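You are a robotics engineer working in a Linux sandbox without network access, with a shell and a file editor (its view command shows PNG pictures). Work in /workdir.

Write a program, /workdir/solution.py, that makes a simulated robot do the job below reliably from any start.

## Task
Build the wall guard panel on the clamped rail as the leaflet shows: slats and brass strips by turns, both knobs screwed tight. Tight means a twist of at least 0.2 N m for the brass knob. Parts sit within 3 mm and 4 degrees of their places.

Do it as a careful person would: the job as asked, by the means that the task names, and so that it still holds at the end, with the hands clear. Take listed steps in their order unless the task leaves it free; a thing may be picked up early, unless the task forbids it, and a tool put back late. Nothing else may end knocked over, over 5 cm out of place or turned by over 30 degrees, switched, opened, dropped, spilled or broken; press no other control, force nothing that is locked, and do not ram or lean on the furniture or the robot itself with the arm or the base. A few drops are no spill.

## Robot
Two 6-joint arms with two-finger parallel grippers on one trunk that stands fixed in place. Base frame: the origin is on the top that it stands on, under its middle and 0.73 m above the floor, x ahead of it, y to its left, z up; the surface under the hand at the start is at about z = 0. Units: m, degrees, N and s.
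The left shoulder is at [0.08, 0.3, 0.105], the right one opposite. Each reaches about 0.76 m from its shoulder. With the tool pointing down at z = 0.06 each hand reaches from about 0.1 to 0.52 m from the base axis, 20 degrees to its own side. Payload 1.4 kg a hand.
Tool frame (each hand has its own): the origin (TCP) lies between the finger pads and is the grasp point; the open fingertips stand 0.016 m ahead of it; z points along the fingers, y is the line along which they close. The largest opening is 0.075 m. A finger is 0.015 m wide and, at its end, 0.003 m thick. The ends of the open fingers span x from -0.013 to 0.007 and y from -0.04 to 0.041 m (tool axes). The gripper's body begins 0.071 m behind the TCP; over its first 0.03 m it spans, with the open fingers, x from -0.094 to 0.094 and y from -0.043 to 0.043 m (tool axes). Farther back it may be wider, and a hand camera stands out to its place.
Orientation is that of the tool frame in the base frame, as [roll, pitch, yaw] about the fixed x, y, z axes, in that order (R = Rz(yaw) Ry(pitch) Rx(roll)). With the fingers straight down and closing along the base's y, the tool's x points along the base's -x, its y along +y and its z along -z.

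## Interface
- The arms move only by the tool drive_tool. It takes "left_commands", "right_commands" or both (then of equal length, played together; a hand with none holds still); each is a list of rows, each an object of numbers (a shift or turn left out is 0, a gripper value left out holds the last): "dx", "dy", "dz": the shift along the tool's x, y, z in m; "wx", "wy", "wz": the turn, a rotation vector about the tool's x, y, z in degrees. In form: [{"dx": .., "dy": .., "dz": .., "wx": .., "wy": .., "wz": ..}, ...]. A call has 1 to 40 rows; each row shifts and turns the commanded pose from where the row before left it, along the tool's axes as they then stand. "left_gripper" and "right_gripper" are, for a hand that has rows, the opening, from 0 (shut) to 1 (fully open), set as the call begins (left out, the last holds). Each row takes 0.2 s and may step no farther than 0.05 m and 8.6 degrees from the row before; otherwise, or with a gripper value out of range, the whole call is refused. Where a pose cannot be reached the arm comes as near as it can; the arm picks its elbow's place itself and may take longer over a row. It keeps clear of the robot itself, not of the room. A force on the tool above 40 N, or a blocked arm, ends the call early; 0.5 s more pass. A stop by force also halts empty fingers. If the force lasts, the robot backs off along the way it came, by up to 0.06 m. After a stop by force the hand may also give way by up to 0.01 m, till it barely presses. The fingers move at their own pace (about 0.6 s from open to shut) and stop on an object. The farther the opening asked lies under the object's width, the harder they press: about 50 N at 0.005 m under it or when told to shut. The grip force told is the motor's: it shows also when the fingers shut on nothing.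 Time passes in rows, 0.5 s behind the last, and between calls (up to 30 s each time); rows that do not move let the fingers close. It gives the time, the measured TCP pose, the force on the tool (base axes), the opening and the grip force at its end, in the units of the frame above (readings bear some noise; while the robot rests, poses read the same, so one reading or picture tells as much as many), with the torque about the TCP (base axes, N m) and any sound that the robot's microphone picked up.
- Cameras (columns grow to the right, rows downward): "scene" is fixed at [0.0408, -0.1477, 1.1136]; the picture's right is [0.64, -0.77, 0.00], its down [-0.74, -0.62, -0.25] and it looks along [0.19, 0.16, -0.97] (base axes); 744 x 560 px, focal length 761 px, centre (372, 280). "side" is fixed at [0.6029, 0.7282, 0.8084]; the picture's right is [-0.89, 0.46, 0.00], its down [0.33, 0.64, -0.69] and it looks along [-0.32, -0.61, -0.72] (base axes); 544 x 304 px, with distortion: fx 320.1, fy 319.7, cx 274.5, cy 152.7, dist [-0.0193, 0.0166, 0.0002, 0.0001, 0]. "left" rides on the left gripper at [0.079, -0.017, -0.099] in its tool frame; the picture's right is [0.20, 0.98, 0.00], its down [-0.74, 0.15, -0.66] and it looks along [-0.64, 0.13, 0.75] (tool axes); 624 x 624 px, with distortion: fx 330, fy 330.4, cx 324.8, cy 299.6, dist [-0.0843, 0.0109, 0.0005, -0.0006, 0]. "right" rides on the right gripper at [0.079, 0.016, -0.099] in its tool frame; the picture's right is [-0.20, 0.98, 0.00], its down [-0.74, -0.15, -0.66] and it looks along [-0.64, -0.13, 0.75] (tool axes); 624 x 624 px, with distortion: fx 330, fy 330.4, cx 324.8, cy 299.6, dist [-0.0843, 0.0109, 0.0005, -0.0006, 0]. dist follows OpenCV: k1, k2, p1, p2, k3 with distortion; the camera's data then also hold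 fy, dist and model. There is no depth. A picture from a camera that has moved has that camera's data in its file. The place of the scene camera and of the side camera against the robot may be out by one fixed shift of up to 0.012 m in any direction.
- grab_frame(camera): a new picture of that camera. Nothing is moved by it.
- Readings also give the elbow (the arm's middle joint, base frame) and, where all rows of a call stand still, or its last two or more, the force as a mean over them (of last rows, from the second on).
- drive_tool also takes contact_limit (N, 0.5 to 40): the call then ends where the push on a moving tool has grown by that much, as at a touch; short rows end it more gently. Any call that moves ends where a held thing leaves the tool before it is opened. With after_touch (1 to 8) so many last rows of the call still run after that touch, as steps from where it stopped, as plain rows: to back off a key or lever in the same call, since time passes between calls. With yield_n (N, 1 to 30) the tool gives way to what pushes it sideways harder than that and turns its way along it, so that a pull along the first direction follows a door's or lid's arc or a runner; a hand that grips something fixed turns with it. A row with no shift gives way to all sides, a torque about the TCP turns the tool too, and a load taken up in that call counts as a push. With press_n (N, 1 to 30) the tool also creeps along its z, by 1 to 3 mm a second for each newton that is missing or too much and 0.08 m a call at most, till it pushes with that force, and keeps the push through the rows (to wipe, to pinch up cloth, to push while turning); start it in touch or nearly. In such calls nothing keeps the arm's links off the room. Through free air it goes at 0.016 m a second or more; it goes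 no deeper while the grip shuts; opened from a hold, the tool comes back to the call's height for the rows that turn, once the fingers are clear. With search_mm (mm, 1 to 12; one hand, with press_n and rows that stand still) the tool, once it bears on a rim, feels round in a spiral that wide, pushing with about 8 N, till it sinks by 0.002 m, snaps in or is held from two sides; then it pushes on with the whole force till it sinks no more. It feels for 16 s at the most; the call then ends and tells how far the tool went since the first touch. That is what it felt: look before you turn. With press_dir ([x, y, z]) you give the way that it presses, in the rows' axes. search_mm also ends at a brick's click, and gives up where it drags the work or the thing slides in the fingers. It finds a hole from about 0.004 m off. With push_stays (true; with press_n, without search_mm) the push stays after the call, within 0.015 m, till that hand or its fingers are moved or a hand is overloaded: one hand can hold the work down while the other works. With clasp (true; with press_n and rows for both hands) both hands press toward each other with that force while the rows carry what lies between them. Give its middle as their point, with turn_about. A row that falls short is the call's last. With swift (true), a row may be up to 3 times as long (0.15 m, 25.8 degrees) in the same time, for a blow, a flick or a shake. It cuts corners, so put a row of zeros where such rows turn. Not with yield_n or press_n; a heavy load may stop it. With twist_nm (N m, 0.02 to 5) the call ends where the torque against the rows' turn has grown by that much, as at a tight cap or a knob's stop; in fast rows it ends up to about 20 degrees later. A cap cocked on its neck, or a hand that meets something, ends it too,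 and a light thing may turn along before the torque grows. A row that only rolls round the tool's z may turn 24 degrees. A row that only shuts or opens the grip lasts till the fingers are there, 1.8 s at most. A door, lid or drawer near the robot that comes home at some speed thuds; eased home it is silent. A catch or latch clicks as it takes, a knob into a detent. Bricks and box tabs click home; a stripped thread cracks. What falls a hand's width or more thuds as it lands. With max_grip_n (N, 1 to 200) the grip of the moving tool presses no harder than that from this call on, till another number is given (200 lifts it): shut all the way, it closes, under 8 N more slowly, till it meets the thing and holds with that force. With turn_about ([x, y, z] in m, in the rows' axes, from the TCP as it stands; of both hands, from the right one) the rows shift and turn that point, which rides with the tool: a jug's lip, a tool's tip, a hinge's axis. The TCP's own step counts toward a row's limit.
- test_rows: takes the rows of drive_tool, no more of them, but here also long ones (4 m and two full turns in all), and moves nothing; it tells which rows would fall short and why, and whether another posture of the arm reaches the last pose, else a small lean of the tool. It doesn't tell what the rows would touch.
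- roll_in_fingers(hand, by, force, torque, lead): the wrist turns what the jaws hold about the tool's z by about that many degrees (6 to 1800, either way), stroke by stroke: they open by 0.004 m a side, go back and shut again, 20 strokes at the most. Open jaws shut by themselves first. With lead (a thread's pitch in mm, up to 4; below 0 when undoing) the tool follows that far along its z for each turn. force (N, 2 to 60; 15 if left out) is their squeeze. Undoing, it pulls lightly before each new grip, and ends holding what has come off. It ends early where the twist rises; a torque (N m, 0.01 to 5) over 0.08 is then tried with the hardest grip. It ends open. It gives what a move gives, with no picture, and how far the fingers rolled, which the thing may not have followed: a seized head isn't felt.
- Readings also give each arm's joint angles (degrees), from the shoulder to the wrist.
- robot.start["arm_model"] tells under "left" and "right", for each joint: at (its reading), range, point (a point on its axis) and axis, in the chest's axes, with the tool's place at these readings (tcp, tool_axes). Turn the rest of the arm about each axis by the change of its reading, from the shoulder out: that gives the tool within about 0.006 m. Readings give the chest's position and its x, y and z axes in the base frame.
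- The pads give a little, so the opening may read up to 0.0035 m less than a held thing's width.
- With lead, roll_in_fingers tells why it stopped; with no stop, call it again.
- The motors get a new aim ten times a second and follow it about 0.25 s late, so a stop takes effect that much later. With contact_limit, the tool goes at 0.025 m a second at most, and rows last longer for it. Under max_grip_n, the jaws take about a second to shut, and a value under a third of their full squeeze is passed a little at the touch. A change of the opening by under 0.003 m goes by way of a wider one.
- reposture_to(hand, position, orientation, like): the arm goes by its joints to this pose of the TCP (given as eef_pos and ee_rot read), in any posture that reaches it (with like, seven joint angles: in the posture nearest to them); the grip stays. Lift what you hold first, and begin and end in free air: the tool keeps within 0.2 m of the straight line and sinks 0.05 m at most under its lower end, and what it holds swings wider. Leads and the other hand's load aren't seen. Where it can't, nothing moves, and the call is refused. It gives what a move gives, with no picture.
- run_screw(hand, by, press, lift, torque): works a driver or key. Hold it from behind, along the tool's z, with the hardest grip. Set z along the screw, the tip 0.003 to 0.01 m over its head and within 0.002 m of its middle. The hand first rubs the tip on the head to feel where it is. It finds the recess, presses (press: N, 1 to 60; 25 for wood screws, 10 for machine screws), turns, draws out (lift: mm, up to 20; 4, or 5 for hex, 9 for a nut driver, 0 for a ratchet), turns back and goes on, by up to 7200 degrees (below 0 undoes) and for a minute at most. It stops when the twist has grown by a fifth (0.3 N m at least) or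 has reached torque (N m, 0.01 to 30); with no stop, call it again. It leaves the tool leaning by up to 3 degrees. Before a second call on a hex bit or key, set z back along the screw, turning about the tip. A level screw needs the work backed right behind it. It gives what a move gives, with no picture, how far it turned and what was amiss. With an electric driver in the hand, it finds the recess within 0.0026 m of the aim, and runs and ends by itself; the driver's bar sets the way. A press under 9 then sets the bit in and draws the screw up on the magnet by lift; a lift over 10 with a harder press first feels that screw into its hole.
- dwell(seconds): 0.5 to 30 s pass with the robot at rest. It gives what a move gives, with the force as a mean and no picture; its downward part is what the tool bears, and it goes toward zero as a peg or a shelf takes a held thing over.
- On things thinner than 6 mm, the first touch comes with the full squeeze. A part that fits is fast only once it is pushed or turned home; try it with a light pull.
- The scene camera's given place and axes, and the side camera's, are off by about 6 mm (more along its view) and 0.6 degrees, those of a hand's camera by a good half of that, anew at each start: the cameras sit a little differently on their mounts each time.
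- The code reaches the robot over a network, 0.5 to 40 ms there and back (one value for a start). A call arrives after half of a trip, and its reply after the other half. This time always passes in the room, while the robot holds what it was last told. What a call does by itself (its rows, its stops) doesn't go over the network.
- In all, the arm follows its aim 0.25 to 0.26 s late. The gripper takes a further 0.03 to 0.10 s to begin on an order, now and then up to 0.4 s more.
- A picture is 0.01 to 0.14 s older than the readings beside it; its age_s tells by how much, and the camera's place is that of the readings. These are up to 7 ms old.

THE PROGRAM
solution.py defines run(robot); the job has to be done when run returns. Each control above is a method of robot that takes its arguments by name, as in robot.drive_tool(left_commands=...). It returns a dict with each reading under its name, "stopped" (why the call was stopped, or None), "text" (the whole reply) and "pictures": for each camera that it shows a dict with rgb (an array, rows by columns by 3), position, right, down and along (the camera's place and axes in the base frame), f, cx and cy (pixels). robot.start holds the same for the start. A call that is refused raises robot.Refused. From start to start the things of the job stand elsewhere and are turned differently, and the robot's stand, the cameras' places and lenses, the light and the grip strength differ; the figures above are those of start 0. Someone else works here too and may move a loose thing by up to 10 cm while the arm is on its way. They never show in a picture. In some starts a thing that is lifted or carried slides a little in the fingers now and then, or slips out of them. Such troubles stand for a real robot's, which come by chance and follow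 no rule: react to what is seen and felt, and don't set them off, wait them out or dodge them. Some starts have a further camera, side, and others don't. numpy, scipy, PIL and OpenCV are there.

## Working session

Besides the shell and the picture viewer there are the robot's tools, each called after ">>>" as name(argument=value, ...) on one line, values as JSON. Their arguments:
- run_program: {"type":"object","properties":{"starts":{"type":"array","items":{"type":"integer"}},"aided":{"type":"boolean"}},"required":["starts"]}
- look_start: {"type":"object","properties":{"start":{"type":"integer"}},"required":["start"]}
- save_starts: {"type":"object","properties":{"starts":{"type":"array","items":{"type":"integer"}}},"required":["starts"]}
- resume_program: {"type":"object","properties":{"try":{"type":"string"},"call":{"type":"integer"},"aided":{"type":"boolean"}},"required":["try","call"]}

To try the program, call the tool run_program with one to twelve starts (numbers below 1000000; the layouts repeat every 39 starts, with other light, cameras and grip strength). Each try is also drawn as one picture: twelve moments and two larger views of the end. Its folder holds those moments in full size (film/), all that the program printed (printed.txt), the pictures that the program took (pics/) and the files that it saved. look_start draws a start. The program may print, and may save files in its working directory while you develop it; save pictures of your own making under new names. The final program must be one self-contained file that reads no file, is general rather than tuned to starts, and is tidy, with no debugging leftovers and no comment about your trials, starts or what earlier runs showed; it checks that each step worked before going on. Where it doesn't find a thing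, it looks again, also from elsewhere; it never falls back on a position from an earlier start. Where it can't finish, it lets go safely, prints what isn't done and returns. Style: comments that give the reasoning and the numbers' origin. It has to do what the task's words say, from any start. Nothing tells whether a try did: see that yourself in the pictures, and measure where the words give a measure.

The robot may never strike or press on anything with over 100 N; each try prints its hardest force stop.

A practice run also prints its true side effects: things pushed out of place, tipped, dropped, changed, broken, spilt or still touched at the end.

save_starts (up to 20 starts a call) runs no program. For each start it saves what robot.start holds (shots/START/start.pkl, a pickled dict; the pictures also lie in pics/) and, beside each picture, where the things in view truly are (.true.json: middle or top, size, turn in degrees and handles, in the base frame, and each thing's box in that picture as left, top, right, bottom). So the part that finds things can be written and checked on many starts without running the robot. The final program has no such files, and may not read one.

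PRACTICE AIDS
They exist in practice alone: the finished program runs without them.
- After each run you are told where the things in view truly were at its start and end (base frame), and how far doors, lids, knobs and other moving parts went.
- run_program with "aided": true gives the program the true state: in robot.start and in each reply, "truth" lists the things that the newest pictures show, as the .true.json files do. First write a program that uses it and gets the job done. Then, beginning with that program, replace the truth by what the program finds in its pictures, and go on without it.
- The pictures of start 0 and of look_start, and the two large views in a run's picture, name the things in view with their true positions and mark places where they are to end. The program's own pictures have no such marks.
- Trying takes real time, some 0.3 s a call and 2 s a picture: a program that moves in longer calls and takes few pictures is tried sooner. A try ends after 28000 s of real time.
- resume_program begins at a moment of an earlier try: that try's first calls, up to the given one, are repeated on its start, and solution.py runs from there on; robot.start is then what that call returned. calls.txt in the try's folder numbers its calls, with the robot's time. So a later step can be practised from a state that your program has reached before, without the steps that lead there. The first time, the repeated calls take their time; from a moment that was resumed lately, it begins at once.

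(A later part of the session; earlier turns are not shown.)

```bash
cd /workdir; cat src/50_space.py src/55_plan.py
```

```text
# ----------------------------------------------------------------------------------- free space

FAR = 0.03      # gaps wider than this are all the same


def gaps_around(balls, bodies, others=()):
    """How far each of the balls is from the nearest of the bodies and of the other balls."""
    flat = balls.reshape(-1, 4)
    gaps = np.full(len(flat), FAR)
    low, high = ((flat[:, :3] + side * (flat[:, 3:] + FAR)).T.copy() for side in (-1, 1))
    lowest, highest = low.min(1, initial=9), high.max(1, initial=-9)

    def near(corners):
        start, end = corners.min(0), corners.max(0)
        if (start > highest).any() or (end < lowest).any():
            return ()
        i = np.nonzero((low[2] < end[2]) & (low[1] < end[1]) & (high[1] > start[1]))[0]
        return i[(low[0, i] < end[0]) & (high[0, i] > start[0]) & (high[2, i] > start[2])]

    for body in bodies:
        for box, corners in zip(body.kind.boxes, apply(body.T, body.kind.box_corners)):
            if len(i := near(corners)):
                local = (flat[i, :3] - body.T[:3, 3]) @ body.T[:3, :3]
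                gaps[i] = np.minimum(gaps[i], body.kind.distance(local, box) - flat[i, 3])
    for first in range(0, len(others), 19):
        some = others[first:first + 19]
        if len(i := near(np.r_[some[:, :3] - some[:, 3:], some[:, :3] + some[:, 3:]])):
            gaps[i] = np.minimum(gaps[i], (cdist(flat[i, :3], some[:, :3]) - some[:, 3]).min(1) - flat[i, 3])
    return gaps.reshape(balls.shape[:-1])


class Space:
    """What one arm has to keep clear of: these bodies and balls, and the robot's own fixed parts."""

    def __init__(self, arm, bodies, balls=np.zeros((0, 4))):
        self.arm, self.bodies, self.balls = arm, bodies, balls

    def clearance(self, q, opening, carried=np.zeros((0, 4))):
        """The least gap around the arm and the balls that it carries (in the tool's frame), in each posture.
        The fingers may come closer to things than the rest, whose shape is known less well."""
        balls, tool = self.arm.balls(q, opening), self.arm.tool(q)
        balls[..., :ARM_COUNT, 3] += 3 * MM
        balls[..., ARM_COUNT + FINGER_COUNT:, 3] += 3 * MM
        balls = np.concatenate([balls, carry(tool, carried)], -2)
        hand, upper = balls[..., ARM_COUNT::2, :], balls[..., :len(ARM_BALLS[0]):2, :]
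        own = norm(hand[..., None, :3] - upper[..., None, :, :3]) - hand[..., 3:] - upper[..., None, :, 3]
        # The robot keeps its own berth from where it believes the arm to be.
        believed = self.arm.balls(self.arm.believed(q)[0], opening) + [0, 0, 0, 3 * MM]
        return np.min([gaps_around(balls, self.bodies + [MAST], self.balls).min(-1), own.min((-1, -2)) - 6 * MM,
                       gaps_around(believed[..., :WRIST_ON, :], [], self.balls).min(-1),
                       gaps_around(believed[..., WRIST_ON:, :], STANDS + [MAST], self.balls).min(-1),
                       gaps_around(carry(tool, carried), STANDS + HUBS).min(-1, initial=FAR)], 0)

    def way(self, goal, opening, carried=np.zeros((0, 4))):
        """Postures to pass on the way to the goal, with as wide a berth as can be had; None if there is no way."""
        ends = np.array([self.arm.q, goal])
        tips, gaps = self.arm.tool(ends)[:, :3, 3], self.clearance(ends, opening, carried)
        cramped = min(self.arm.leeway(ends).min() - DEG, 0)
        for berth, tries in ((25 * MM, 60), (14 * MM, 150), (7 * MM, 400)):
            def free(a, b):
                # No point of the arm moves more than about 10 mm from one check to the next.
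                q = np.linspace(a, b, int(np.abs(b - a) @ [0.5, 0.45, 0.4, 0.25, 0.2, 0.15] / 0.012) + 2)
                # Near the two ends, the berth need be no wider than it is there.
                away = norm(self.arm.tool(q)[:, None, :3, 3] - tips)
                needed = np.minimum(berth, (gaps - 1.5 * MM + 6 * berth * away).min(1))
                return self.arm.leeway(q).min() > cramped and all(
                    (self.clearance(q[some], opening, carried) > needed[some]).all()
                    for some in (slice(len(q) % 6 // 2, None, 6), slice(None)))

            way = connect(*ends, free, tries)
            if way is not None:
                return (self.tighten(way, free) if len(carried) and len(way) > 2 else way)[1:]
        return None

    def tighten(self, way, free):
        """Makes the way shorter and lower: a part that slips out should not fall far, nor on other things."""
        def exposure(*postures):
            tips = self.arm.tool(np.concatenate([np.linspace(a, b, 8) for a, b in zip(postures, postures[1:])]))[:, :3, 3]
            return norm(np.diff(tips, axis=0)) @ (tips[1:, 2] + tips[:-1, 2] + 0.1)

        way.insert(-1, (way[-2] + way[-1]) / 2)
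        for k in RANDOM.integers(1, len(way) - 1, 100):
            before, here, after = way[k - 1:k + 2]
            straight = before + RANDOM.uniform(0.1, 0.9) * (after - before)
            new = here + (straight - here) * RANDOM.uniform(0, 0.8) * (RANDOM.random(6) < 0.7) + RANDOM.normal(0, 3 * DEG, 6)
            if exposure(before, new, after) < 0.99 * exposure(before, here, after) and free(before, new) and free(new, after):
                way[k] = new
        return shortened(way, free)


def random_postures(count):
    """Postures with the hand somewhere over the bench."""
    return RANDOM.uniform(np.array([-110, -65, 32, -70, -80, -112]) * DEG, np.array([110, 70, 150, 84, 80, 112]) * DEG,
                          (count, 6))


def connect(start, goal, free, tries):
    """Grows trees of free straight moves from both ends until they meet (RRT-Connect), then cuts corners."""
    if free(start, goal):
        return [start, goal]
    trees = [[start]], [[goal]]         # each branch is the whole way from its root
    for k in range(tries):
        near, far = trees[k % 2], trees[1 - k % 2]
        toward = random_postures(1)[0]
        if k % 4 < 2:                   # most ways lead up and over
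            toward = 0.25 * toward + 0.75 * np.r_[near[0][0][0], np.array([-30, 85, 60]) * DEG, near[0][0][4:]]
        branch = min(near, key=lambda way: norm(way[-1] - toward))
        step = branch[-1] + (toward - branch[-1]) * min(1, RANDOM.uniform(10, 50) * DEG / norm(toward - branch[-1]))
        if not free(branch[-1], step):
            continue
        near.append(branch + [step])
        other = min(far, key=lambda way: norm(way[-1] - step))
        if free(step, other[-1]):
            return shortened(near[-1] + other[::-1] if k % 2 == 0 else other + near[-1][::-1], free)
    return None


def shortened(way, free):
    """The way without the postures that it can do without."""
    kept = [0]
    while kept[-1] < len(way) - 1:
        kept.append(next(j for j in range(len(way) - 1, kept[-1], -1) if j == kept[-1] + 1 or free(way[kept[-1]], way[j])))
    return [way[j] for j in kept]


# ------------------------------------------------------------------------------ grasps and routes

ROD, ROD_TOP, FOOT, STILE_TOP, RAIL_TOP = 0.128, 0.2035, 0.023, 0.175, 0.193
GROOVE = 0.115                          # from the rail's middle to the bottom of a groove
PAD = grid(np.linspace(-9, 7, 5), [0], np.linspace(-9, 15, 9)) * MM      # points on a pad, in the tool's frame
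NARROWEST = 1.2 * MM                    # gaps for the fingers; the arms hit their aim to about 0.7 mm
HALF_TURNS = [np.eye(4)] + [spin(axis, np.pi) for axis in 'xyz']


class Grasps:
    """All ways to take a kind of part across two of its faces: the tool's poses in the part's frame, the
    width between the pads, and a cost that grows as the hold gets weaker."""

    def __init__(self, kind, along, depths, weight):
        long = 2 if kind is KNOB else kind.half.argmax()
        axis, sides = np.eye(3)[long], np.delete(np.eye(3), long, 0)
        angle, lean, place, depth = grid(np.arange(0, 360, 15 if kind is KNOB else 90) * DEG,
                                         np.arange(0, 360, 5) * DEG, np.array(along) * MM, np.array(depths) * MM).T
        y = np.c_[np.cos(angle), np.sin(angle)] @ sides
        z = np.cos(lean)[:, None] * np.cross(axis, y) + np.sin(lean)[:, None] * axis
        # Depth is how far the fingertips, 16 mm ahead of the grasp point, pass the part's axis.
        self.poses = pose(np.stack([np.cross(y, z), y, z], -1), np.outer(place, axis)) @ shift(MM, 0, depth - 0.016)
        self.directions = np.arange(len(y)) // (len(along) * len(depths))
        self.widths = np.full(len(y), 2 * kind.half[0]) if kind is KNOB else 2 * np.abs(y) @ kind.half
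        pads = apply(self.poses, PAD)
        if kind is KNOB:                # the pads touch it along a line, below its dome
            touching = 3 * ((norm(pads[..., :2]) < 3 * MM) & (np.abs(pads[..., 2] + 3 * MM) < 7 * MM)).mean(1)
        else:
            touching = (np.abs(pads) < kind.half).all(-1).mean(1)
        # A long part that points back along the fingers would meet the gripper's body or its camera.
        behind = np.r_[HAND_BALLS, CAMERA_BALLS, CAMERA_BALLS * [1, -1, 1, 1]]
        room = (kind.distance(apply(self.poses, behind[:, :3]), kind.boxes[0]) - behind[:, 3]).min(1)
        self.costs = np.where((touching > 0.18) & (room > 4 * MM),
                              3 * (1 - np.minimum(touching, 0.7)) + weight * np.abs(place), np.inf)


# The farther from its middle a part is held, the more its weight twists it in the fingers; brass is heavy.
GRASPS = {STILE: Grasps(STILE, range(-60, 61, 15), (8, 12, 16), 12),
          SLAT: Grasps(SLAT, range(-80, 81, 8), (1, 3, 5, 7), 12),
          STRIP: Grasps(STRIP, np.r_[-72:-42:3, -42:43:6, 45:73:3], (-1.5, 0, 1.5, 3.5, 6), 40),
          RAIL: Grasps(RAIL, range(-70, 71, 10), (3, 5, 7), 20),
          KNOB: Grasps(KNOB, (-6, -4, -2, 0), (3, 6), 0)}


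class Route:
    """How a part is put down: its poses from the first, in free air, to the last, where it rests. Marks are the
    points of it that have to hit a hole, and gates the numbers of the poses at which one after the other is in.
    It may be let go at any of the last few (slack) poses."""

    def __init__(self, poses, marks=((0, 0, 0),), gates=(), slack=1, builds=True):
        self.poses, self.marks = np.array(poses), np.array(marks, float)
        self.gates, self.slack, self.builds = gates, slack, builds

    def miss(self, T, number):
        """How far each mark of a part at T is from where that pose of the route puts it."""
        return apply(T, self.marks) - apply(self.poses[number], self.marks)

    def guides(self, T):
        """Whether a part at T is past the last gate, so that it can only go straight up or down."""
        return bool(self.builds and norm(self.miss(T, -1)[:, :2]).max() < 5 * MM and norm(offset(T, self.poses[-1])[:3]) < 15 * DEG
                    and self.miss(T, self.gates[-1])[:, 2].max() < 6 * MM)

    def seats(self, T):
        """Whether it is in its place. The guides hold it truer than it can be measured, which is to 2 mm or so;
        a part that is caught stays 10 mm up or more, and the knobs press down the whole stack in the end."""
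        return self.guides(T) and self.miss(T, -1)[:, 2].max() < 4.5 * MM


def stile_routes(jig, side):
    """Straight down the rod, the groove facing inward; a stile is the same either way up."""
    over_rod = jig.T @ shift(0, side * ROD) @ spin('z', -side * np.pi / 2) @ shift(3 * MM, 0, STILE.half[2])
    heights = np.r_[ROD_TOP + 8 * MM, np.linspace(ROD_TOP - 12 * MM, FOOT, 5)]
    return [Route(over_rod @ shift(z=heights) @ flip, apply(flip, np.array([[-3 * MM, 0, -STILE.half[2]]])), [1])
            for flip in HALF_TURNS[:2]]


# Where the hand cannot go all the way down, a bar slides the rest. It would take 78 mm of slant to leave a groove.
SLIDES = np.array([72, 64, 56, 48, 40, 32, 24, 18, 13, 9, 6, 3, 0]) * MM


def bar_routes(jig, kind, height, side):
    """A bar is only 2 mm shorter than the grooves are apart. So one end goes in first, with the bar 4.5 mm short
    of that groove's bottom; it is then pushed up to the bottom, which gives the other end all of the play."""
    def end_at(short, z, slope):
        return (jig.T @ shift(0, side * (GROOVE - short), z) @ spin('z', side * np.pi / 2) @ spin('y', slope)
                @ shift(-kind.half[0], 0, kind.half[2]))

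    inside = max(STILE_TOP - 8 * MM, height + 8 * MM)       # in the flare, with room for a finger below the bar
    entry = [end_at(4.5 * MM, STILE_TOP + 5 * MM, 3 * DEG), end_at(4.5 * MM, inside, 3 * DEG),
             end_at(-0.5 * MM, inside, 3 * DEG), end_at(0, inside, 0)]
    lifts = np.r_[np.linspace(inside - height, SLIDES[0], 3)[:-1], SLIDES].clip(0, inside - height)
    poses = np.array(entry + [end_at(MM, height + lift, 0) for lift in lifts])
    ends = np.array([[1, 0, -1], [-1, 0, -1]]) * kind.half
    return [Route(poses @ flip, apply(flip, ends), [3], len(SLIDES)) for flip in HALF_TURNS]


def rail_routes(jig, side):
    """One hole after the other: the first rod then holds its end while the second hole is lined up."""
    def hole_at(z, slope):
        return (jig.T @ shift(0, side * ROD, z) @ spin('z', side * np.pi / 2) @ spin('y', slope)
                @ shift(-ROD, 0, RAIL.half[2]))

    poses = np.array([hole_at(ROD_TOP + 6 * MM, 3 * DEG), hole_at(ROD_TOP - 8 * MM, 3 * DEG),
                      hole_at(ROD_TOP - 9 * MM, 0), hole_at(STILE_TOP, 0)])
    holes = np.array([[ROD, 0, -RAIL.half[2]], [-ROD, 0, -RAIL.half[2]]])
    return [Route(poses @ flip, apply(flip, holes), [1, 2]) for flip in HALF_TURNS]


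class KnobRoute(Route):
    """Onto the rod's tip, and through a first clockwise stroke in which the thread takes."""

    def __init__(self, on_tip):
        poses = on_tip @ shift(z=np.array([6, 0, 0, 0]) * MM) @ spin('z', np.array([0, 0, -45, -90]) * DEG)
        super().__init__(poses, [[0, 0, -KNOB.half[2]], [0, 0, 0]], [1])

    def guides(self, T):
        """Whether the knob is on the rod, however far it is turned."""
        miss = self.miss(T, -1)[0]
        return norm(miss[:2]) < 3 * MM and -0.015 < miss[2] < 3 * MM and T[2, 2] > np.cos(10 * DEG)


def knob_routes(jig, side):
    return [KnobRoute(jig.T @ shift(0, side * ROD, ROD_TOP + KNOB.half[2]) @ spin('z', turn)) for turn in np.arange(0, 360, 15) * DEG]


def pick_poses(T):
    """The tool on its way in, at the part, and lifted."""
    return np.stack([T @ shift(z=-0.045), T @ shift(z=-0.02), T, shift(z=0.02) @ T, shift(z=0.045) @ T], -3)


class Plan:
    """One arm takes one part with one grasp along one route, and lets go at the route's pose number last."""

    def __init__(self, cost, arm, part, index, spare, route, last):
        self.cost, self.arm, self.part, self.index, self.route, self.last = cost, arm, part, index, route, last
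        self.grasp, self.width = GRASPS[part.kind].poses[index], GRASPS[part.kind].widths[index]
        self.opening = self.width + 2 * spare

    def postures(self):
        return self.arm.solve(np.r_[pick_poses(self.part.T @ self.grasp), self.route.poses[:self.last + 1] @ self.grasp])


def squeeze(gap):
    """Cost of a narrow gap. One below the narrowest is a last resort: the soft wrist may then have to give way."""
    def under(width):
        return np.maximum(1 - gap / width, 0)

    return np.where(gap > 0, 0.5 * under(0.015) + 2 * under(5 * MM) ** 2 + 5 * under(NARROWEST), np.inf)


class Planner:
    """What it costs one arm to handle one kind of part. Grasps are given by their numbers. Costs that come
    from the joints are quick to work out, those from the gaps around the arm are slow."""

    SPARES = np.array([8, 4]) * MM      # how far each open finger stands off the part

    def __init__(self, space, part):
        self.space, self.arm, self.kind, self.grasps = space, space.arm, part.kind, GRASPS[part.kind]
        # A grasp that went wrong, and those like it, are tried again only for want of others.
        self.costs = self.grasps.costs + sum(4 * np.exp(-(norm(offset(self.grasps.poses, grasp)[:, :3]) / (25 * DEG)) ** 2)
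                                             for arm, grasp in part.mishaps if arm is self.arm)
        self.firm = np.nonzero(np.isfinite(self.costs))[0]
        self.corners = np.r_[HAND_BALLS[[0, 4, 5, 9]], self.arm.hand(np.eye(4), 0)[-1:]]
        self.on_table = self.firm[self.above_table(rests(part)[:, None] @ self.grasps.poses[self.firm]).any(0)]

    def strain(self, tools):
        """Cost of passing these poses near a joint's end, where little is left for corrections."""
        room = self.arm.leeway(self.arm.solve(tools)).min(-1)
        return np.where(room > 2.5 * DEG, 2 * np.maximum(1 - room / (12 * DEG), 0) ** 2, np.inf)

    def above_table(self, tools):
        """Whether the hand comes from above or from the side, and keeps off the table."""
        outer = np.r_[self.corners + [0, 0, 0, 3 * MM], FINGER_BALLS[FINGER_BALLS[:, 2] > 0] * [1, 0, 1, 1]]
        heights = tools[..., 2, :3] @ outer[:, :3].T + tools[..., 2, 3:] - outer[:, 3]
        return (tools[..., 2, 2] < 0.1) & (heights > NARROWEST).all(-1)

    def pick_strain(self, T, some):
        """Strain of taking the part from T, or of setting it down there."""
        tools = T @ self.grasps.poses[some]
        possible = self.above_table(tools)
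        possible[possible] = self.arm.leeway(self.arm.solve(tools[possible])) > 0
        costs = np.full(possible.shape, np.inf)
        costs[possible] = self.strain(pick_poses(tools[possible]))
        return costs

    def pick_squeeze(self, T, some):
        """Cost of the gaps there, for each of the spares."""
        q, widths = self.arm.solve(pick_poses(T @ self.grasps.poses[some])), self.grasps.widths[some, None]
        return np.stack([0.7 * k + squeeze(self.space.clearance(q, widths + 2 * spare).min(1))
                         for k, spare in enumerate(self.SPARES)], 1)

    def route_strain(self, routes, some):
        """Strain along each of the routes (rows), as far as the hand has to go."""
        costs = np.full((len(routes), len(some)), np.inf)
        loose = [body for body in self.space.bodies if body.kind in KIT and not body.built]
        for row, route in zip(costs, routes):
            if gaps_around(carry(route.poses, ball_chain(self.kind)), loose).min() > 0:
                near = np.nonzero(self.arm.leeway(self.arm.solve(route.poses[0] @ self.grasps.poses[some])) > 0)[0]
                tools = route.poses[:len(route.poses) - route.slack + 1] @ self.grasps.poses[some[near], None]
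                clear = gaps_around(carry(tools, self.corners), self.space.bodies).min((1, 2), initial=1) > 4 * MM
                row[near[clear]] = self.strain(tools[clear])
        return costs

    def route_squeeze(self, routes, some):
        """Cost of the gaps and of the part's slide, for each place to let go at; one route for each grasp."""
        poses = np.array([route.poses for route in routes])
        q = self.arm.solve(poses @ self.grasps.poses[some, None])
        gaps = np.where(self.arm.leeway(q) > 2.5 * DEG, self.space.clearance(q, self.grasps.widths[some, None] + 3 * MM), 0)
        slides = poses[..., 2, 3] - poses[:, -1:, 2, 3]
        return (squeeze(np.minimum.accumulate(gaps, 1)) + 100 * slides)[:, -routes[0].slack:]

    def plan(self, part, routes, bound):
        """The cheapest plan to bring the part along one of the routes, if one is below the bound."""
        taking = self.costs[self.firm] + self.pick_strain(part.T, self.firm)
        usable, best = self.firm[taking < bound], None
        quick = taking[taking < bound] + self.route_strain(routes, usable)
        order = np.argsort(quick, None)[:3000]
        picking = np.full((len(usable), len(self.SPARES)), np.nan)
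        # From the cheapest on, until the rest cannot win.
        for first in range(0, len(order), 50):
            numbers, some = np.unravel_index(order[first:first + 50], quick.shape)
            if quick[numbers[0], some[0]] >= bound:
                break
            new = np.unique(some[np.isnan(picking[some, 0])])
            picking[new] = self.pick_squeeze(part.T, usable[new])
            costs = quick[numbers, some] + picking[some].min(1)
            costs, some, numbers = (a[costs < bound] for a in (costs, some, numbers))
            if len(costs):
                totals = costs[:, None] + self.route_squeeze([routes[k] for k in numbers], usable[some])
                if totals.min() < bound:
                    bound, (i, j) = totals.min(), np.unravel_index(totals.argmin(), totals.shape)
                    route = routes[numbers[i]]
                    best = Plan(bound, self.arm, part, usable[some[i]], self.SPARES[picking[some[i]].argmin()],
                                route, len(route.poses) - route.slack + j)
        return best

    def assort(self, some, costs):
        """(self, grasps, costs) for a few hundred of the usable grasps: the best from each direction in turn."""
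        some, costs = some[np.isfinite(costs)], costs[np.isfinite(costs)]
        direction = self.grasps.directions[some]
        order = np.lexsort([costs + RANDOM.exponential(0.3, len(some)), direction])
        rank = np.arange(len(order)) - np.searchsorted(direction[order], direction[order])
        chosen = order[np.argsort(rank, kind='stable')[:400]]
        return self, some[chosen], costs[chosen]

    def takers(self, T):
        """Grasps that take the part from T and can set it down on the table."""
        some = self.on_table
        costs = self.costs[some] + self.pick_strain(T, some)
        for few in batches(np.nonzero(np.isfinite(costs))[0]):
            costs[few] += self.pick_squeeze(T, some[few]).min(1)
        return self.assort(some, costs)

    def placers(self, routes):
        """Grasps that can take the part from the table, and bring it along one of the routes."""
        some = self.on_table
        costs = self.grasps.costs[some] + self.route_strain(routes, some)
        numbers, costs = costs.argmin(0), costs.min(0)
        for few in batches(np.nonzero(np.isfinite(costs))[0]):
            costs[few] += self.route_squeeze([routes[k] for k in numbers[few]], some[few]).min(1)
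        return self.assort(some, costs)

    def holders(self):
        """Grasps that can take the part from the table."""
        return self.assort(self.on_table, self.grasps.costs[self.on_table])


def rests(part):
    """The ways in which the part can rest on the table. A knob is laid on its side only to turn it over."""
    on_side = list(spin('y', 90 * DEG) @ spin('z', np.arange(4) * 90 * DEG))
    turns = {STILE: HALF_TURNS[:2] + on_side, RAIL: HALF_TURNS[:2], KNOB: on_side if part.T[2, 2] < -0.7 else HALF_TURNS[:1]}
    return np.array([shift(z=-apply(turn, part.kind.box_corners[0])[:, 2].min()) @ turn
                     for turn in turns.get(part.kind, spin('x', np.arange(4) * 90 * DEG))])


def free_places(space, part, jig):
    """Poses in which the part can rest on the bare table, well apart from everything."""
    x, y, turn = RANDOM.uniform([0.1, jig.T[1, 3] - 0.42, 0], [jig.T[0, 3] + 0.1, jig.T[1, 3] + 0.42, 2 * np.pi], (40000, 3)).T
    poses = shift(x, y) @ spin('z', turn) @ RANDOM.choice(rests(part), len(x))
    others = [body for body in space.bodies if body.kind is not TABLE]
    balls = carry(poses, ball_chain(part.kind))
    gaps = np.minimum(gaps_around(balls, others + STANDS + [MAST]), gaps_around(balls + [0, 0, 0.045, 0], HUBS))
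    return poses[gaps.min(1) > 0.012][:1500]


def staging_plan(part, jig, takers, placers, bound):
    """The cheapest plan to set the part down at a place from which it can be taken better. Takers and placers
    are, for either leg, (planner, grasps, costs) of each arm; the plan's cost is that of both legs."""
    places = free_places(placers[0][0].space, part, jig)
    legs = [[(planner, some, costs + np.concatenate([planner.pick_strain(few[:, None], some) for few in batches(places)]))
             for planner, some, costs in leg] for leg in (takers, placers)]
    quick, best = sum(np.min([costs.min(1, initial=np.inf) for _, _, costs in leg], 0) for leg in legs), None
    for k in np.argsort(quick)[:150]:
        if quick[k] >= bound:
            break
        winners = []
        for leg in legs:
            options = [(np.inf, None, None)]
            for planner, some, costs in leg:
                top = np.argsort(costs[k])[:min(12, np.isfinite(costs[k]).sum())]
                options += zip(costs[k, top] + planner.pick_squeeze(places[k], some[top]).min(1), [planner] * 12, some[top])
            winners.append(min(options, key=lambda option: option[0]))
        (first, planner, index), (second, _, _) = winners
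        if first + second < bound:
            bound, spare = first + second, planner.SPARES[planner.pick_squeeze(part.T, [index]).argmin()]
            best = Plan(bound, planner.arm, part, index, spare, Route(shift(z=[0.04, 0.005, 0]) @ places[k], builds=False), 2)
    return best
```

```bash
cd /workdir; cat src/60_bench.py src/65_choose.py; ls runs/026* ; cat tmp/ctx.py
```

```text
# ------------------------------------------------------------------------- looking and travelling

# Postures (degrees, for the left arm) that keep the whole arm above the tallest thing on the bench, even
# with 9 degrees of error in the wrist. The survey turns every joint widely, as the calibration needs.
LIFTED, PARKED = (0, 18, 58, 80, 0, 0), (0, -36, 92, 76, 0, 0)
SURVEY = [(-21, -41, 101, 81, 11, -19), (-15, -45, 109, 80, 23, -79), (10, -30, 83, 78, 1, -105),
          (8, -18, 71, 79, -8, -95), (-4, 29, 58, 78, 51, -89), (-48, 10, 65, 81, 11, -94),
          (-43, -10, 89, 70, -39, -90), (-6, -14, 110, 14, 56, 110), (-47, -5, 84, 81, -22, 93),
          (-41, -11, 104, 82, -56, 107), (-24, -33, 115, 74, -52, 63)]
ON_TABLE = spread([1e-5, 1e-5, 3 * DEG], [0.02, 0.02, 1e-5])      # doubt about the clamped rail's pose


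def sightlines(eyes, points):
    """What a look from each eye tells about each point: the inverse covariance of its position. Across
    the line of sight it is good to about 0.4 mm and a pixel, along it not at all."""
    lines = points - eyes[..., None, :]
    error = 0.4 * MM + norm(lines) / 330
    return (np.eye(3) - unit(lines)[..., None] * unit(lines)[..., None, :]) / error[..., None, None] ** 2


class Bench:
    """The robot and what it knows of the things before it."""

    def __init__(self, robot):
        self.robot = robot
        self.arms = [Arm(robot, name) for name in ('left', 'right')]
        self.fixed = [Camera(name, picture) for name, picture in robot.start['pictures'].items()
                      if name not in ('left', 'right')]
        self.jig, self.furniture, self.parts = None, [], []

    def other(self, arm):
        return self.arms[arm is self.arms[0]]

    def visible(self):
        return [self.jig] + self.parts

    def loose(self, kind=None):
        return [part for part in self.parts if kind in (None, part.kind) and not part.built]

    def missing(self):
        """How many parts of which kinds have no known place."""
        counts = {kind: count - sum(part.kind is kind for part in self.parts) for kind, count in KIT.items()}
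        return {kind: count for kind, count in counts.items() if count > 0}

    def obstacles(self, but=None):
        return [body for body in self.visible() + self.furniture if body is not but]

    def space(self, arm, but=None):
        other = self.other(arm)
        held = [] if other.load is None else [carry(other.tool() @ other.hold, ball_chain(other.load.kind))]
        return Space(arm, self.obstacles(but or arm.load), np.concatenate([other.berth()] + held))

    def picture(self, camera):
        picture = self.robot.grab_frame(camera=camera.name)['pictures'][camera.name]
        for arm in self.arms:
            if arm.camera is camera:
                arm.angles = camera.angles(camera_pose(picture))
        view = View(camera, picture)
        view.readings = [(arm.angles, arm.opening) for arm in self.arms]
        self.mask(view)
        return view

    def mask(self, view):
        arms = [arm.balls(arm.posture(angles), opening)[SEEN_BY_ITSELF if arm.camera is view.camera else slice(None)]
                for arm, (angles, opening) in zip(self.arms, view.readings)]
        view.hide(np.concatenate([MAST_BALLS] + arms))

    def survey(self):
        """Pictures of the whole bench from all cameras. The arms begin and end parked."""
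        views = [self.picture(camera) for camera in self.fixed]
        for arm in self.arms:
            for posture in map(arm.mirror, SURVEY + [PARKED]):
                if self.jig is None:
                    with suppress(Setback):     # a wrist whose zero is far off may meet its stop
                        arm.follow([posture], 0.25)
                    arm.read(self.robot.dwell(seconds=2))       # how long it drifts is not known yet
                elif arm.leeway(posture[None]) > 0 and self.space(arm).clearance(posture, arm.opening) > 0.01:
                    with suppress(NoWay):
                        self.travel(arm, posture)
                views.append(self.picture(arm.camera))
        return views

    def find_rail(self):
        """Surveys the bench until the clamped rail is found. Returns the views, aligned with it. The fixed
        cameras are the best known ones at first; only if they mislead do the hands' pictures get a say."""
        for count in (len(self.fixed), None, None):
            views = self.survey()
            jig = find_jig(views[:count])
            for camera in self.fixed + [arm.camera for arm in self.arms]:
                aim_roughly([view for view in views if view.camera is camera], jig)
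            align(views, {jig: ON_TABLE}, [jig], (10, 6))
            note('rail', float(agreement(views, jig, [jig])), jig.detail)
            if agreement(views, jig, [jig]) > 0.6:
                self.jig = jig
                return views
        raise Setback('the clamped rail is not found')

    def calibrate(self, views):
        """Learns from aligned views; that also tells better where the arms are in them."""
        learn(views)
        for view in views:
            self.mask(view)

    def begin(self):
        """Finds the rail, the errors of arms and cameras, and the parts."""
        for arm in self.arms:
            with suppress(Setback):
                arm.follow([arm.mirror(LIFTED), arm.mirror(PARKED)], 0.2)
            arm.relax()
        views = self.find_rail()
        jig = self.jig
        self.calibrate(views)
        align(views, {jig: ON_TABLE}, [jig], (5, 3))
        self.calibrate(views)
        self.furnish()
        self.search(views)
        # With the parts as further landmarks, the calibration gets its final form.
        for reaches in ((5, 3), (3,)):
            left_over = align(views, {part: part.doubt(2 * MM, 2 * MM) for part in self.parts}, self.visible(), reaches, [jig])
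            learn(views, left_over if len(reaches) == 1 else None)

    def furnish(self):
        """The leaflet leans back from a line 115 mm behind the rail."""
        T = self.jig.T
        self.furniture = [Body(TABLE, T), Body(ROOM, T), Body(LEAFLET, T @ shift(0.115) @ spin('y', 35 * DEG))]

    def placed(self, views):
        """The views, aligned with all that is known."""
        if views:
            align(views, {}, self.visible(), (5, 3), self.visible())
        return views

    def look_again(self, hints=()):
        """Surveys the bench anew, and searches for the parts that are no longer where they were."""
        self.park_both()
        views = self.placed(self.survey())
        gone = [part for part in self.loose() if not settle(views, part, self.visible(), [part.T])]
        note('again', *[(part.kind.name, part.detail) for part in gone], '|', *[part.detail for part in self.loose()])
        self.parts = [part for part in self.parts if part not in gone]
        self.search(views, list(hints) + gone)

    def search(self, views, hints=()):
        """Looks for the missing parts, first at the hinted places. While that leaves some, it takes more pictures."""
        for looks_left in (2, 1, 0):
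            for hint in hints:
                part = Body(hint.kind, hint.T)
                if part.kind in self.missing() and settle(views, part, self.visible() + [part], [part.T]):
                    self.parts.append(part)
            found, doubtful = find_parts(views, self.jig, self.visible(), self.missing()) if self.missing() else ([], [])
            self.parts += found
            note('found', len(self.parts), *[(p.kind.name, (p.T[:3, 3] * 1000).round().tolist(), p.all, p.detail) for p in found], len(doubtful))
            if not self.missing() or not looks_left:
                return
            spots = apply(self.jig.T, RANDOM.uniform([-0.3, -0.42, 0.01], [0.12, 0.42, 0.01], (12, 3)))
            for body in doubtful + [hint for hint in hints if hint.kind in self.missing()]:
                spots = np.r_[spots, apply(body.T, body.kind.corners)]
            views += self.placed(self.look_closer(spots))

    def look_closer(self, spots):
        """Some pictures of these spots from new directions. The hands stay above any part that is not known."""
        views = []
        for arm in self.arms:
            known = np.eye(3) / 0.01 ** 2
            for _ in range(3):
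                try:
                    self.go_to_any(arm, self.vantages(arm, spots, known, floor=0.17))
                except NoWay:
                    break
                views.append(view := self.picture(arm.camera))
                known = known + sightlines(view.T[:3, 3], spots) * view.shows(apply(inv(view.T), spots))[1][:, None, None]
            self.park(arm)
        return views

    def park(self, arm):
        """Draws the arm back and up; where something is in the way of that, to some place near it."""
        postures = arm.mirror(PARKED) + np.r_[np.zeros((1, 6)), RANDOM.normal(0, 12 * DEG, (200, 6))]
        self.go_to_any(arm, postures[(arm.leeway(postures) > 0) & (arm.tool(postures)[:, 2, 3] > 0.28)
                                     & (self.space(arm).clearance(postures, arm.opening) > 0.015)])

    def park_both(self):
        """The first arm may have to wait until the second is out of its way."""
        for arm in self.arms + self.arms[:1]:
            with suppress(NoWay):
                self.park(arm)

    def travel(self, arm, goal):
        """Takes the arm, with its load, around all things to this posture."""
        carried = np.zeros((0, 4)) if arm.load is None else carry(arm.hold, ball_chain(arm.load.kind))
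        way = self.space(arm).way(goal, arm.opening, carried)
        if way is None:
            raise NoWay(f'the {arm.name} arm finds no free way')
        for posture in way:
            arm.follow([posture], 0.22 if arm.load is None else 0.15, creep=MM if posture is way[-1] else 3 * MM)
        if arm.load is not None:
            arm.load.T = arm.tool() @ arm.hold

    def vantages(self, arm, points, known, busy=np.zeros((0, 4)), screens=np.zeros((0, 4)), floor=0.0):
        """Postures from which the arm's camera adds most to what is known (inverse covariances) of these points,
        the best first. The arm keeps off the busy balls and its fingertips above the floor; the screens are
        balls that hide things."""
        view = arm.camera.blank_view(arm.hand(np.eye(4), arm.opening)[:-len(CAMERA_BALLS)])
        seat = arm.camera.true_seat(arm.camera.errors)
        q = random_postures(12000)
        q = np.r_[[arm.q], np.clip(arm.q + RANDOM.normal(0, 12 * DEG, (500, 6)), q.min(0), q.max(0)), q]
        eyes = arm.tool(q) @ seat
        seen = apply(inv(eyes), points)
        shown = view.shows(seen)[1] & (norm(seen) > 0.09) & (norm(seen[..., :2]) < 0.8 * seen[..., 2])
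        useful = shown.any(1) & (eyes[:, 2, 3] > floor + 0.08) & (arm.tool(q)[:, 2, 3] > floor + 0.03)
        useful[useful] = arm.leeway(q[useful]) > 3 * DEG
        q, eyes, shown = q[useful], eyes[useful, :3, 3], shown[useful]

        def worth():
            gain = np.linalg.slogdet(known + sightlines(eyes, points) * shown[..., None, None])[1] - np.linalg.slogdet(known)[1]
            return np.sqrt(np.maximum(gain, 0)).mean(1) * (1 - 0.03 * norm(q - arm.q))

        best = np.argsort(-worth())[:400]
        space = self.space(arm)
        best = best[Space(arm, space.bodies, np.r_[space.balls, busy]).clearance(q[best], arm.opening) > 0.02][:120]
        q, eyes, shown = q[best], eyes[best], shown[best]
        lines = eyes[:, None] - points
        steps = np.geomspace(8 * MM, norm(lines), 30)[..., None]
        rays = np.concatenate([points + steps * unit(lines), np.full_like(steps, 2 * MM)], -1)
        others = [body for body in self.obstacles(self.other(arm).load) if body.distance(points).max() > 0]
        shown &= gaps_around(rays, others, screens).min(0) > 0
        return q[np.argsort(-worth())]

    def go_to_any(self, arm, postures):
        """Travels to the first of the postures that there is a way to."""
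        for posture in postures[:4]:
            with suppress(NoWay):
                if np.abs(posture - arm.q).max() > 0.5 * DEG:
                    self.travel(arm, posture)
                return
        raise NoWay(f'the {arm.name} arm finds no free way')

    def go_past_other(self, arm, postures):
        """The same; if need be, the other arm steps aside meanwhile."""
        try:
            self.go_to_any(arm, postures)
        except NoWay:
            other, post = self.other(arm), self.other(arm).q
            self.park(other)
            self.go_to_any(arm, postures)
            if self.space(other).clearance(post, other.opening) > 0.01:
                with suppress(NoWay):
                    self.travel(other, post)

    def measure(self, part, views, doubt, *wider):
        """Aligns the part with these pictures. Returns whether they show it; if not, its pose stays as it was.
        As long as they do not agree with it well, it is searched for within each of the wider covariances."""
        bodies, start = self.visible(), part.T
        edges = [Edges(view, [part], bodies) for view in views]

        def fit(T):
            part.T = T
            align(views, {part: doubt}, bodies, (12, 7, 4, 3), [body for body in bodies if body is not part])
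            return agreement(views, part, bodies), [thing.T for thing in [part] + views]

        def likeness(draws, blur):
            return sum(e.likeness(nudge(start, draws) @ inv(start), blur) for e in edges)

        share, best = fit(start)
        for reach in wider:
            if share < 0.84:
                found, poses = fit(nudge(start, climb(likeness, reach, np.geomspace(9, 2.5, 10), 400)))
                note('wide', float(share), float(found), part.detail, offset(part.T, start))
                if found - 0.07 > share:        # the wider the search, the better a chance match can get
                    share, best = found - 0.07, poses
        for thing, T in zip([part] + views, best):
            thing.T = T
        part.share = share  # dev
        if share < 0.66:
            part.T = start
        return share >= 0.66


# ------------------------------------------------------------------------------ choosing a move

class Tactics(Bench):
    """Decides which part goes where next, by which arm."""

    def planners(self, part, bodies=None):
        return [Planner(Space(arm, bodies or self.obstacles(part)), part) for arm in self.arms]

    def pinned(self, part):
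        """Whether another loose part lies on it."""
        middle = apply(part.T, ball_chain(part.kind)[:, :3])
        above = np.concatenate([middle + [0, 0, part.kind.half.min() + lift] for lift in (0.005, 0.015, 0.03)])
        return any(other.distance(above).min() < 0 for other in self.loose() if other is not part)

    def put_aside(self, part, bound=25.0):
        """A plan to set the part down where it is in nobody's way, even with the panel finished."""
        later = self.planners(part, self.obstacles(part) + [Body(PANEL, self.jig.T)])
        return staging_plan(part, self.jig, [planner.takers(part.T) for planner in self.planners(part)],
                            [planner.holders() for planner in later], bound)

    def rescue(self):
        """A plan to move a part away that the growing panel would hem in, or None."""
        panel = Body(PANEL, self.jig.T)
        for part in self.loose():
            if part.kind is not STILE and not part.staged and panel.distance(apply(part.T, ball_chain(part.kind)[:, :3])).min() < 0.09:
                later = self.planners(part, [self.jig, panel] + self.furniture + [k for k in self.loose(KNOB) if k is not part])
                if min(planner.takers(part.T)[2].min(initial=np.inf) for planner in later) > 5.5 and not self.pinned(part):
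                    if plan := self.put_aside(part):
                        return plan
        return None

    def choose(self, kind, routes):
        """The best next move towards putting a part of this kind in, on one of routes(arm), or None."""
        parts, best = [part for part in self.loose(kind) if not self.pinned(part)], None
        # One that hangs in its guides comes first, and can only go on as it is turned.
        for part in self.loose(kind):
            for planner in self.planners(part):
                if ways := [route for route in routes(planner.arm) if route.guides(part.T)]:
                    parts, best = [part], planner.plan(part, ways, best.cost if best else 25.0) or best
        if best:
            return best
        # Anything else that lies on the work has to leave it first.
        for part in self.loose():
            if Body(PANEL, self.jig.T).distance(apply(part.T, ball_chain(part.kind)[:, :3])).min() < 5 * MM and not self.pinned(part):
                if part.kind is not kind:
                    return self.put_aside(part)
                parts = [part]
        for part in parts:
            for planner in self.planners(part):
                best = planner.plan(part, routes(planner.arm), best.cost if best else 20.0) or best
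        # Handling a part twice has its own risks, so it has to save something.
        if parts and (best is None or best.cost > 9 and not best.part.staged):
            bound = best.cost - 1 if best else 25.0
            placers = [Planner(Space(arm, [body for body in self.obstacles() if body not in parts]), parts[0]).placers(routes(arm))
                       for arm in self.arms]
            for part in parts:
                planners = self.planners(part)
                plan = staging_plan(part, self.jig, [planner.takers(part.T) for planner in planners],
                                    [(planner, *found[1:]) for planner, found in zip(planners, placers)], bound)
                best, bound = (plan, plan.cost) if plan else (best, bound)
        return best or self.clear_way(kind, routes)

    def clear_way(self, kind, routes):
        """A plan to put aside the loose part that is nearest to the wanted ones or to their place, or None."""
        needed = np.concatenate([apply(T, ball_chain(kind)[:, :3]) for T in
                                 [part.T for part in self.loose(kind)] + [routes(self.arms[0])[0].poses[-1]]])
        others = [part for part in self.loose() if part.kind is not kind and not part.staged and not self.pinned(part)]
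        for part in sorted(others, key=lambda part: part.distance(needed).min())[:4]:
            if plan := self.put_aside(part):
                return plan
        return None
runs/026_start125:
calls.txt
film
film.png
log.pkl
n0083_take.jpg
n0094_load.jpg
n0101_seat.jpg
n0107_take.jpg
n0118_load.jpg
n0124_seat.jpg
n0131_take.jpg
n0145_load.jpg
n0154_load.jpg
n0160_load.jpg
n0166_load.jpg
n0185_seat.jpg
n0191_take.jpg
n0201_load.jpg
n0206_load.jpg
n0215_load.jpg
n0229_seat.jpg
n0235_take.jpg
n0244_load.jpg
n0250_load.jpg
n0260_load.jpg
n0271_seat.jpg
n0276_take.jpg
n0289_load.jpg
n0298_load.jpg
n0305_load.jpg
n0315_seat.jpg
n0321_take.jpg
n0331_load.jpg
n0339_load.jpg
n0347_load.jpg
n0356_seat.jpg
n0362_take.jpg
n0374_load.jpg
n0383_load.jpg
n0394_load.jpg
n0401_seat.jpg
n0407_take.jpg
n0419_load.jpg
n0426_load.jpg
n0438_load.jpg
n0446_seat.jpg
n0451_take.jpg
n0463_load.jpg
n0469_load.jpg
n0476_load.jpg
n0483_seat.jpg
n0488_take.jpg
n0499_load.jpg
n0505_load.jpg
n0517_load.jpg
n0524_seat.jpg
n0530_take.jpg
n0541_load.jpg
n0550_load.jpg
n0559_load.jpg
n0566_seat.jpg
n0571_take.jpg
n0584_load.jpg
n0592_load.jpg
n0597_load.jpg
n0604_load.jpg
n0610_seat.jpg
n0615_take.jpg
n0626_load.jpg
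n0635_load.jpg
n0647_load.jpg
n0652_seat.jpg
n0657_take.jpg
n0666_load.jpg
n0674_load.jpg
n0682_load.jpg
n0688_load.jpg
n0696_load.jpg
n0702_seat.jpg
n0707_take.jpg
n0717_load.jpg
n0722_load.jpg
n0835_knob.jpg
n0841_take.jpg
n0853_load.jpg
n0860_load.jpg
n0983_knob.jpg
n1013_knob.jpg
notes.txt
pics
printed.txt
snap101.pkl
snap1013.pkl
snap124.pkl
snap185.pkl
snap229.pkl
snap271.pkl
snap315.pkl
snap356.pkl
snap401.pkl
snap446.pkl
snap483.pkl
snap524.pkl
snap566.pkl
snap610.pkl
snap652.pkl
snap702.pkl
snap731.pkl
snap78.pkl
snap835.pkl
snap868.pkl
solution.py

runs/026_start127:
calls.txt
film
film.png
log.pkl
n0083_take.jpg
n0093_load.jpg
n0101_load.jpg
n0106_load.jpg
n0120_seat.jpg
n0128_take.jpg
n0137_load.jpg
n0143_seat.jpg
n0150_take.jpg
n0161_load.jpg
n0168_load.jpg
n0173_load.jpg
n0186_seat.jpg
n0193_take.jpg
n0203_load.jpg
n0210_load.jpg
n0220_load.jpg
n0230_seat.jpg
n0237_take.jpg
n0247_load.jpg
n0253_seat.jpg
n0310_take.jpg
n0369_take.jpg
n0378_load.jpg
n0387_load.jpg
n0395_load.jpg
n0405_seat.jpg
n0410_take.jpg
n0421_load.jpg
n0428_load.jpg
n0437_load.jpg
n0446_seat.jpg
n0450_take.jpg
n0460_load.jpg
n0465_load.jpg
n0473_load.jpg
n0480_seat.jpg
n0487_take.jpg
n0497_load.jpg
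n0501_load.jpg
n0506_load.jpg
n0519_load.jpg
n0527_seat.jpg
n0532_take.jpg
n0542_load.jpg
n0551_load.jpg
n0561_load.jpg
n0567_load.jpg
n0579_load.jpg
n0588_load.jpg
n0595_load.jpg
n0602_seat.jpg
n0609_take.jpg
n0620_load.jpg
n0626_load.jpg
n0634_load.jpg
n0641_seat.jpg
n0647_take.jpg
n0658_load.jpg
n0665_load.jpg
n0672_load.jpg
n0679_seat.jpg
n0684_take.jpg
n0694_load.jpg
n0699_load.jpg
n0711_load.jpg
n0717_seat.jpg
n0723_take.jpg
n0733_load.jpg
n0739_seat.jpg
n0743_take.jpg
n0752_load.jpg
n0760_load.jpg
n0767_load.jpg
n0772_seat.jpg
n0777_take.jpg
n0786_load.jpg
n0792_load.jpg
n0798_load.jpg
n0803_load.jpg
n0809_load.jpg
n0815_seat.jpg
n0821_take.jpg
n0834_load.jpg
n0841_load.jpg
n0958_knob.jpg
n0966_take.jpg
n0977_load.jpg
n0983_load.jpg
n1099_knob.jpg
n1116_knob.jpg
notes.txt
pics
printed.txt
snap1116.pkl
snap120.pkl
snap143.pkl
snap186.pkl
snap230.pkl
snap253.pkl
snap305.pkl
snap364.pkl
snap405.pkl
snap446.pkl
snap480.pkl
snap527.pkl
snap602.pkl
snap641.pkl
snap679.pkl
snap717.pkl
snap739.pkl
snap772.pkl
snap78.pkl
snap815.pkl
snap848.pkl
snap958.pkl
snap991.pkl
solution.py

runs/026_start128:
calls.txt
film
film.png
log.pkl
n0084_take.jpg
n0093_load.jpg
n0102_load.jpg
n0108_load.jpg
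n0119_load.jpg
n0126_load.jpg
n0138_seat.jpg
n0144_take.jpg
n0155_load.jpg
n0162_seat.jpg
n0167_take.jpg
n0176_load.jpg
n0181_load.jpg
n0187_load.jpg
n0200_seat.jpg
n0205_take.jpg
n0217_load.jpg
n0226_load.jpg
n0235_load.jpg
n0245_seat.jpg
n0303_take.jpg
n0316_load.jpg
n0325_load.jpg
n0336_load.jpg
n0346_seat.jpg
n0353_take.jpg
n0363_load.jpg
n0369_load.jpg
n0381_load.jpg
n0390_seat.jpg
n0397_take.jpg
n0407_load.jpg
n0416_load.jpg
n0429_load.jpg
n0437_seat.jpg
n0443_take.jpg
n0456_load.jpg
n0464_load.jpg
n0476_load.jpg
n0485_seat.jpg
n0489_take.jpg
n0499_load.jpg
n0508_load.jpg
n0516_load.jpg
n0523_seat.jpg
n0527_take.jpg
n0538_load.jpg
n0544_load.jpg
n0552_load.jpg
n0559_seat.jpg
n0564_take.jpg
n0577_load.jpg
n0586_load.jpg
n0591_load.jpg
n0598_load.jpg
n0605_seat.jpg
n0610_take.jpg
n0622_load.jpg
n0631_load.jpg
n0643_load.jpg
n0649_seat.jpg
n0653_take.jpg
n0662_load.jpg
n0668_load.jpg
n0679_load.jpg
n0684_seat.jpg
n0691_take.jpg
n0749_take.jpg
n0806_take.jpg
n0816_load.jpg
n0822_seat.jpg
n0827_take.jpg
n0836_load.jpg
n0844_load.jpg
n0854_load.jpg
n0865_load.jpg
n0871_load.jpg
n0880_load.jpg
n0885_load.jpg
n0892_load.jpg
n0898_seat.jpg
n0907_take.jpg
n0921_load.jpg
n0926_load.jpg
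n1046_knob.jpg
n1054_take.jpg
n1064_load.jpg
n1070_seat.jpg
n1077_take.jpg
n1088_load.jpg
n1093_load.jpg
n1216_knob.jpg
n1245_knob.jpg
notes.txt
pics
printed.txt
snap1046.pkl
snap1070.pkl
snap1100.pkl
snap1245.pkl
snap138.pkl
snap162.pkl
snap200.pkl
snap299.pkl
snap346.pkl
snap390.pkl
snap437.pkl
snap485.pkl
snap523.pkl
snap559.pkl
snap605.pkl
snap649.pkl
snap684.pkl
snap745.pkl
snap78.pkl
snap802.pkl
snap822.pkl
snap898.pkl
snap933.pkl
solution.py

runs/026_start129:
calls.txt
film
film.png
log.pkl
n0082_take.jpg
n0091_load.jpg
n0097_load.jpg
n0105_load.jpg
n0117_seat.jpg
n0122_take.jpg
n0135_load.jpg
n0142_seat.jpg
n0148_take.jpg
n0157_load.jpg
n0166_load.jpg
n0171_load.jpg
n0177_load.jpg
n0189_load.jpg
n0194_seat.jpg
n0201_take.jpg
n0214_load.jpg
n0220_load.jpg
n0228_load.jpg
n0238_seat.jpg
n0243_take.jpg
n0255_load.jpg
n0261_seat.jpg
n0266_take.jpg
n0279_load.jpg
n0288_seat.jpg
n0294_take.jpg
n0304_load.jpg
n0310_seat.jpg
n0316_take.jpg
n0324_load.jpg
n0331_seat.jpg
n0337_take.jpg
n0346_load.jpg
n0352_seat.jpg
n0461_take.jpg
n0471_load.jpg
n0477_seat.jpg
n0536_take.jpg
n0547_load.jpg
n0553_seat.jpg
notes.txt
pics
printed.txt
snap117.pkl
snap142.pkl
snap194.pkl
snap238.pkl
snap261.pkl
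snap288.pkl
snap310.pkl
snap331.pkl
snap352.pkl
snap405.pkl
snap457.pkl
snap477.pkl
snap531.pkl
snap553.pkl
snap608.pkl
snap660.pkl
snap711.pkl
snap764.pkl
snap78.pkl
solution.py
"""notes around each setback: python tmp/ctx.py RUN [before] [after] [which]"""
import sys
L=[l.rstrip() for l in open(f'/workdir/runs/{sys.argv[1]}/notes.txt') if not l.startswith('SNAP') and not l.startswith('   at')]
b=int(sys.argv[2]) if len(sys.argv)>2 else 6; a=int(sys.argv[3]) if len(sys.argv)>3 else 3
I=[i for i,l in enumerate(L) if l.startswith('Setback')]
if len(sys.argv)>4: I=[I[int(k)] for k in sys.argv[4].split(',')]
last=-1
for i in I:
    if i-b>last+1: print('...')
    for j in range(max(i-b,last+1),min(i+a+1,len(L))):
        l=L[j]; print(l.split('|')[0][:175]); last=j
```

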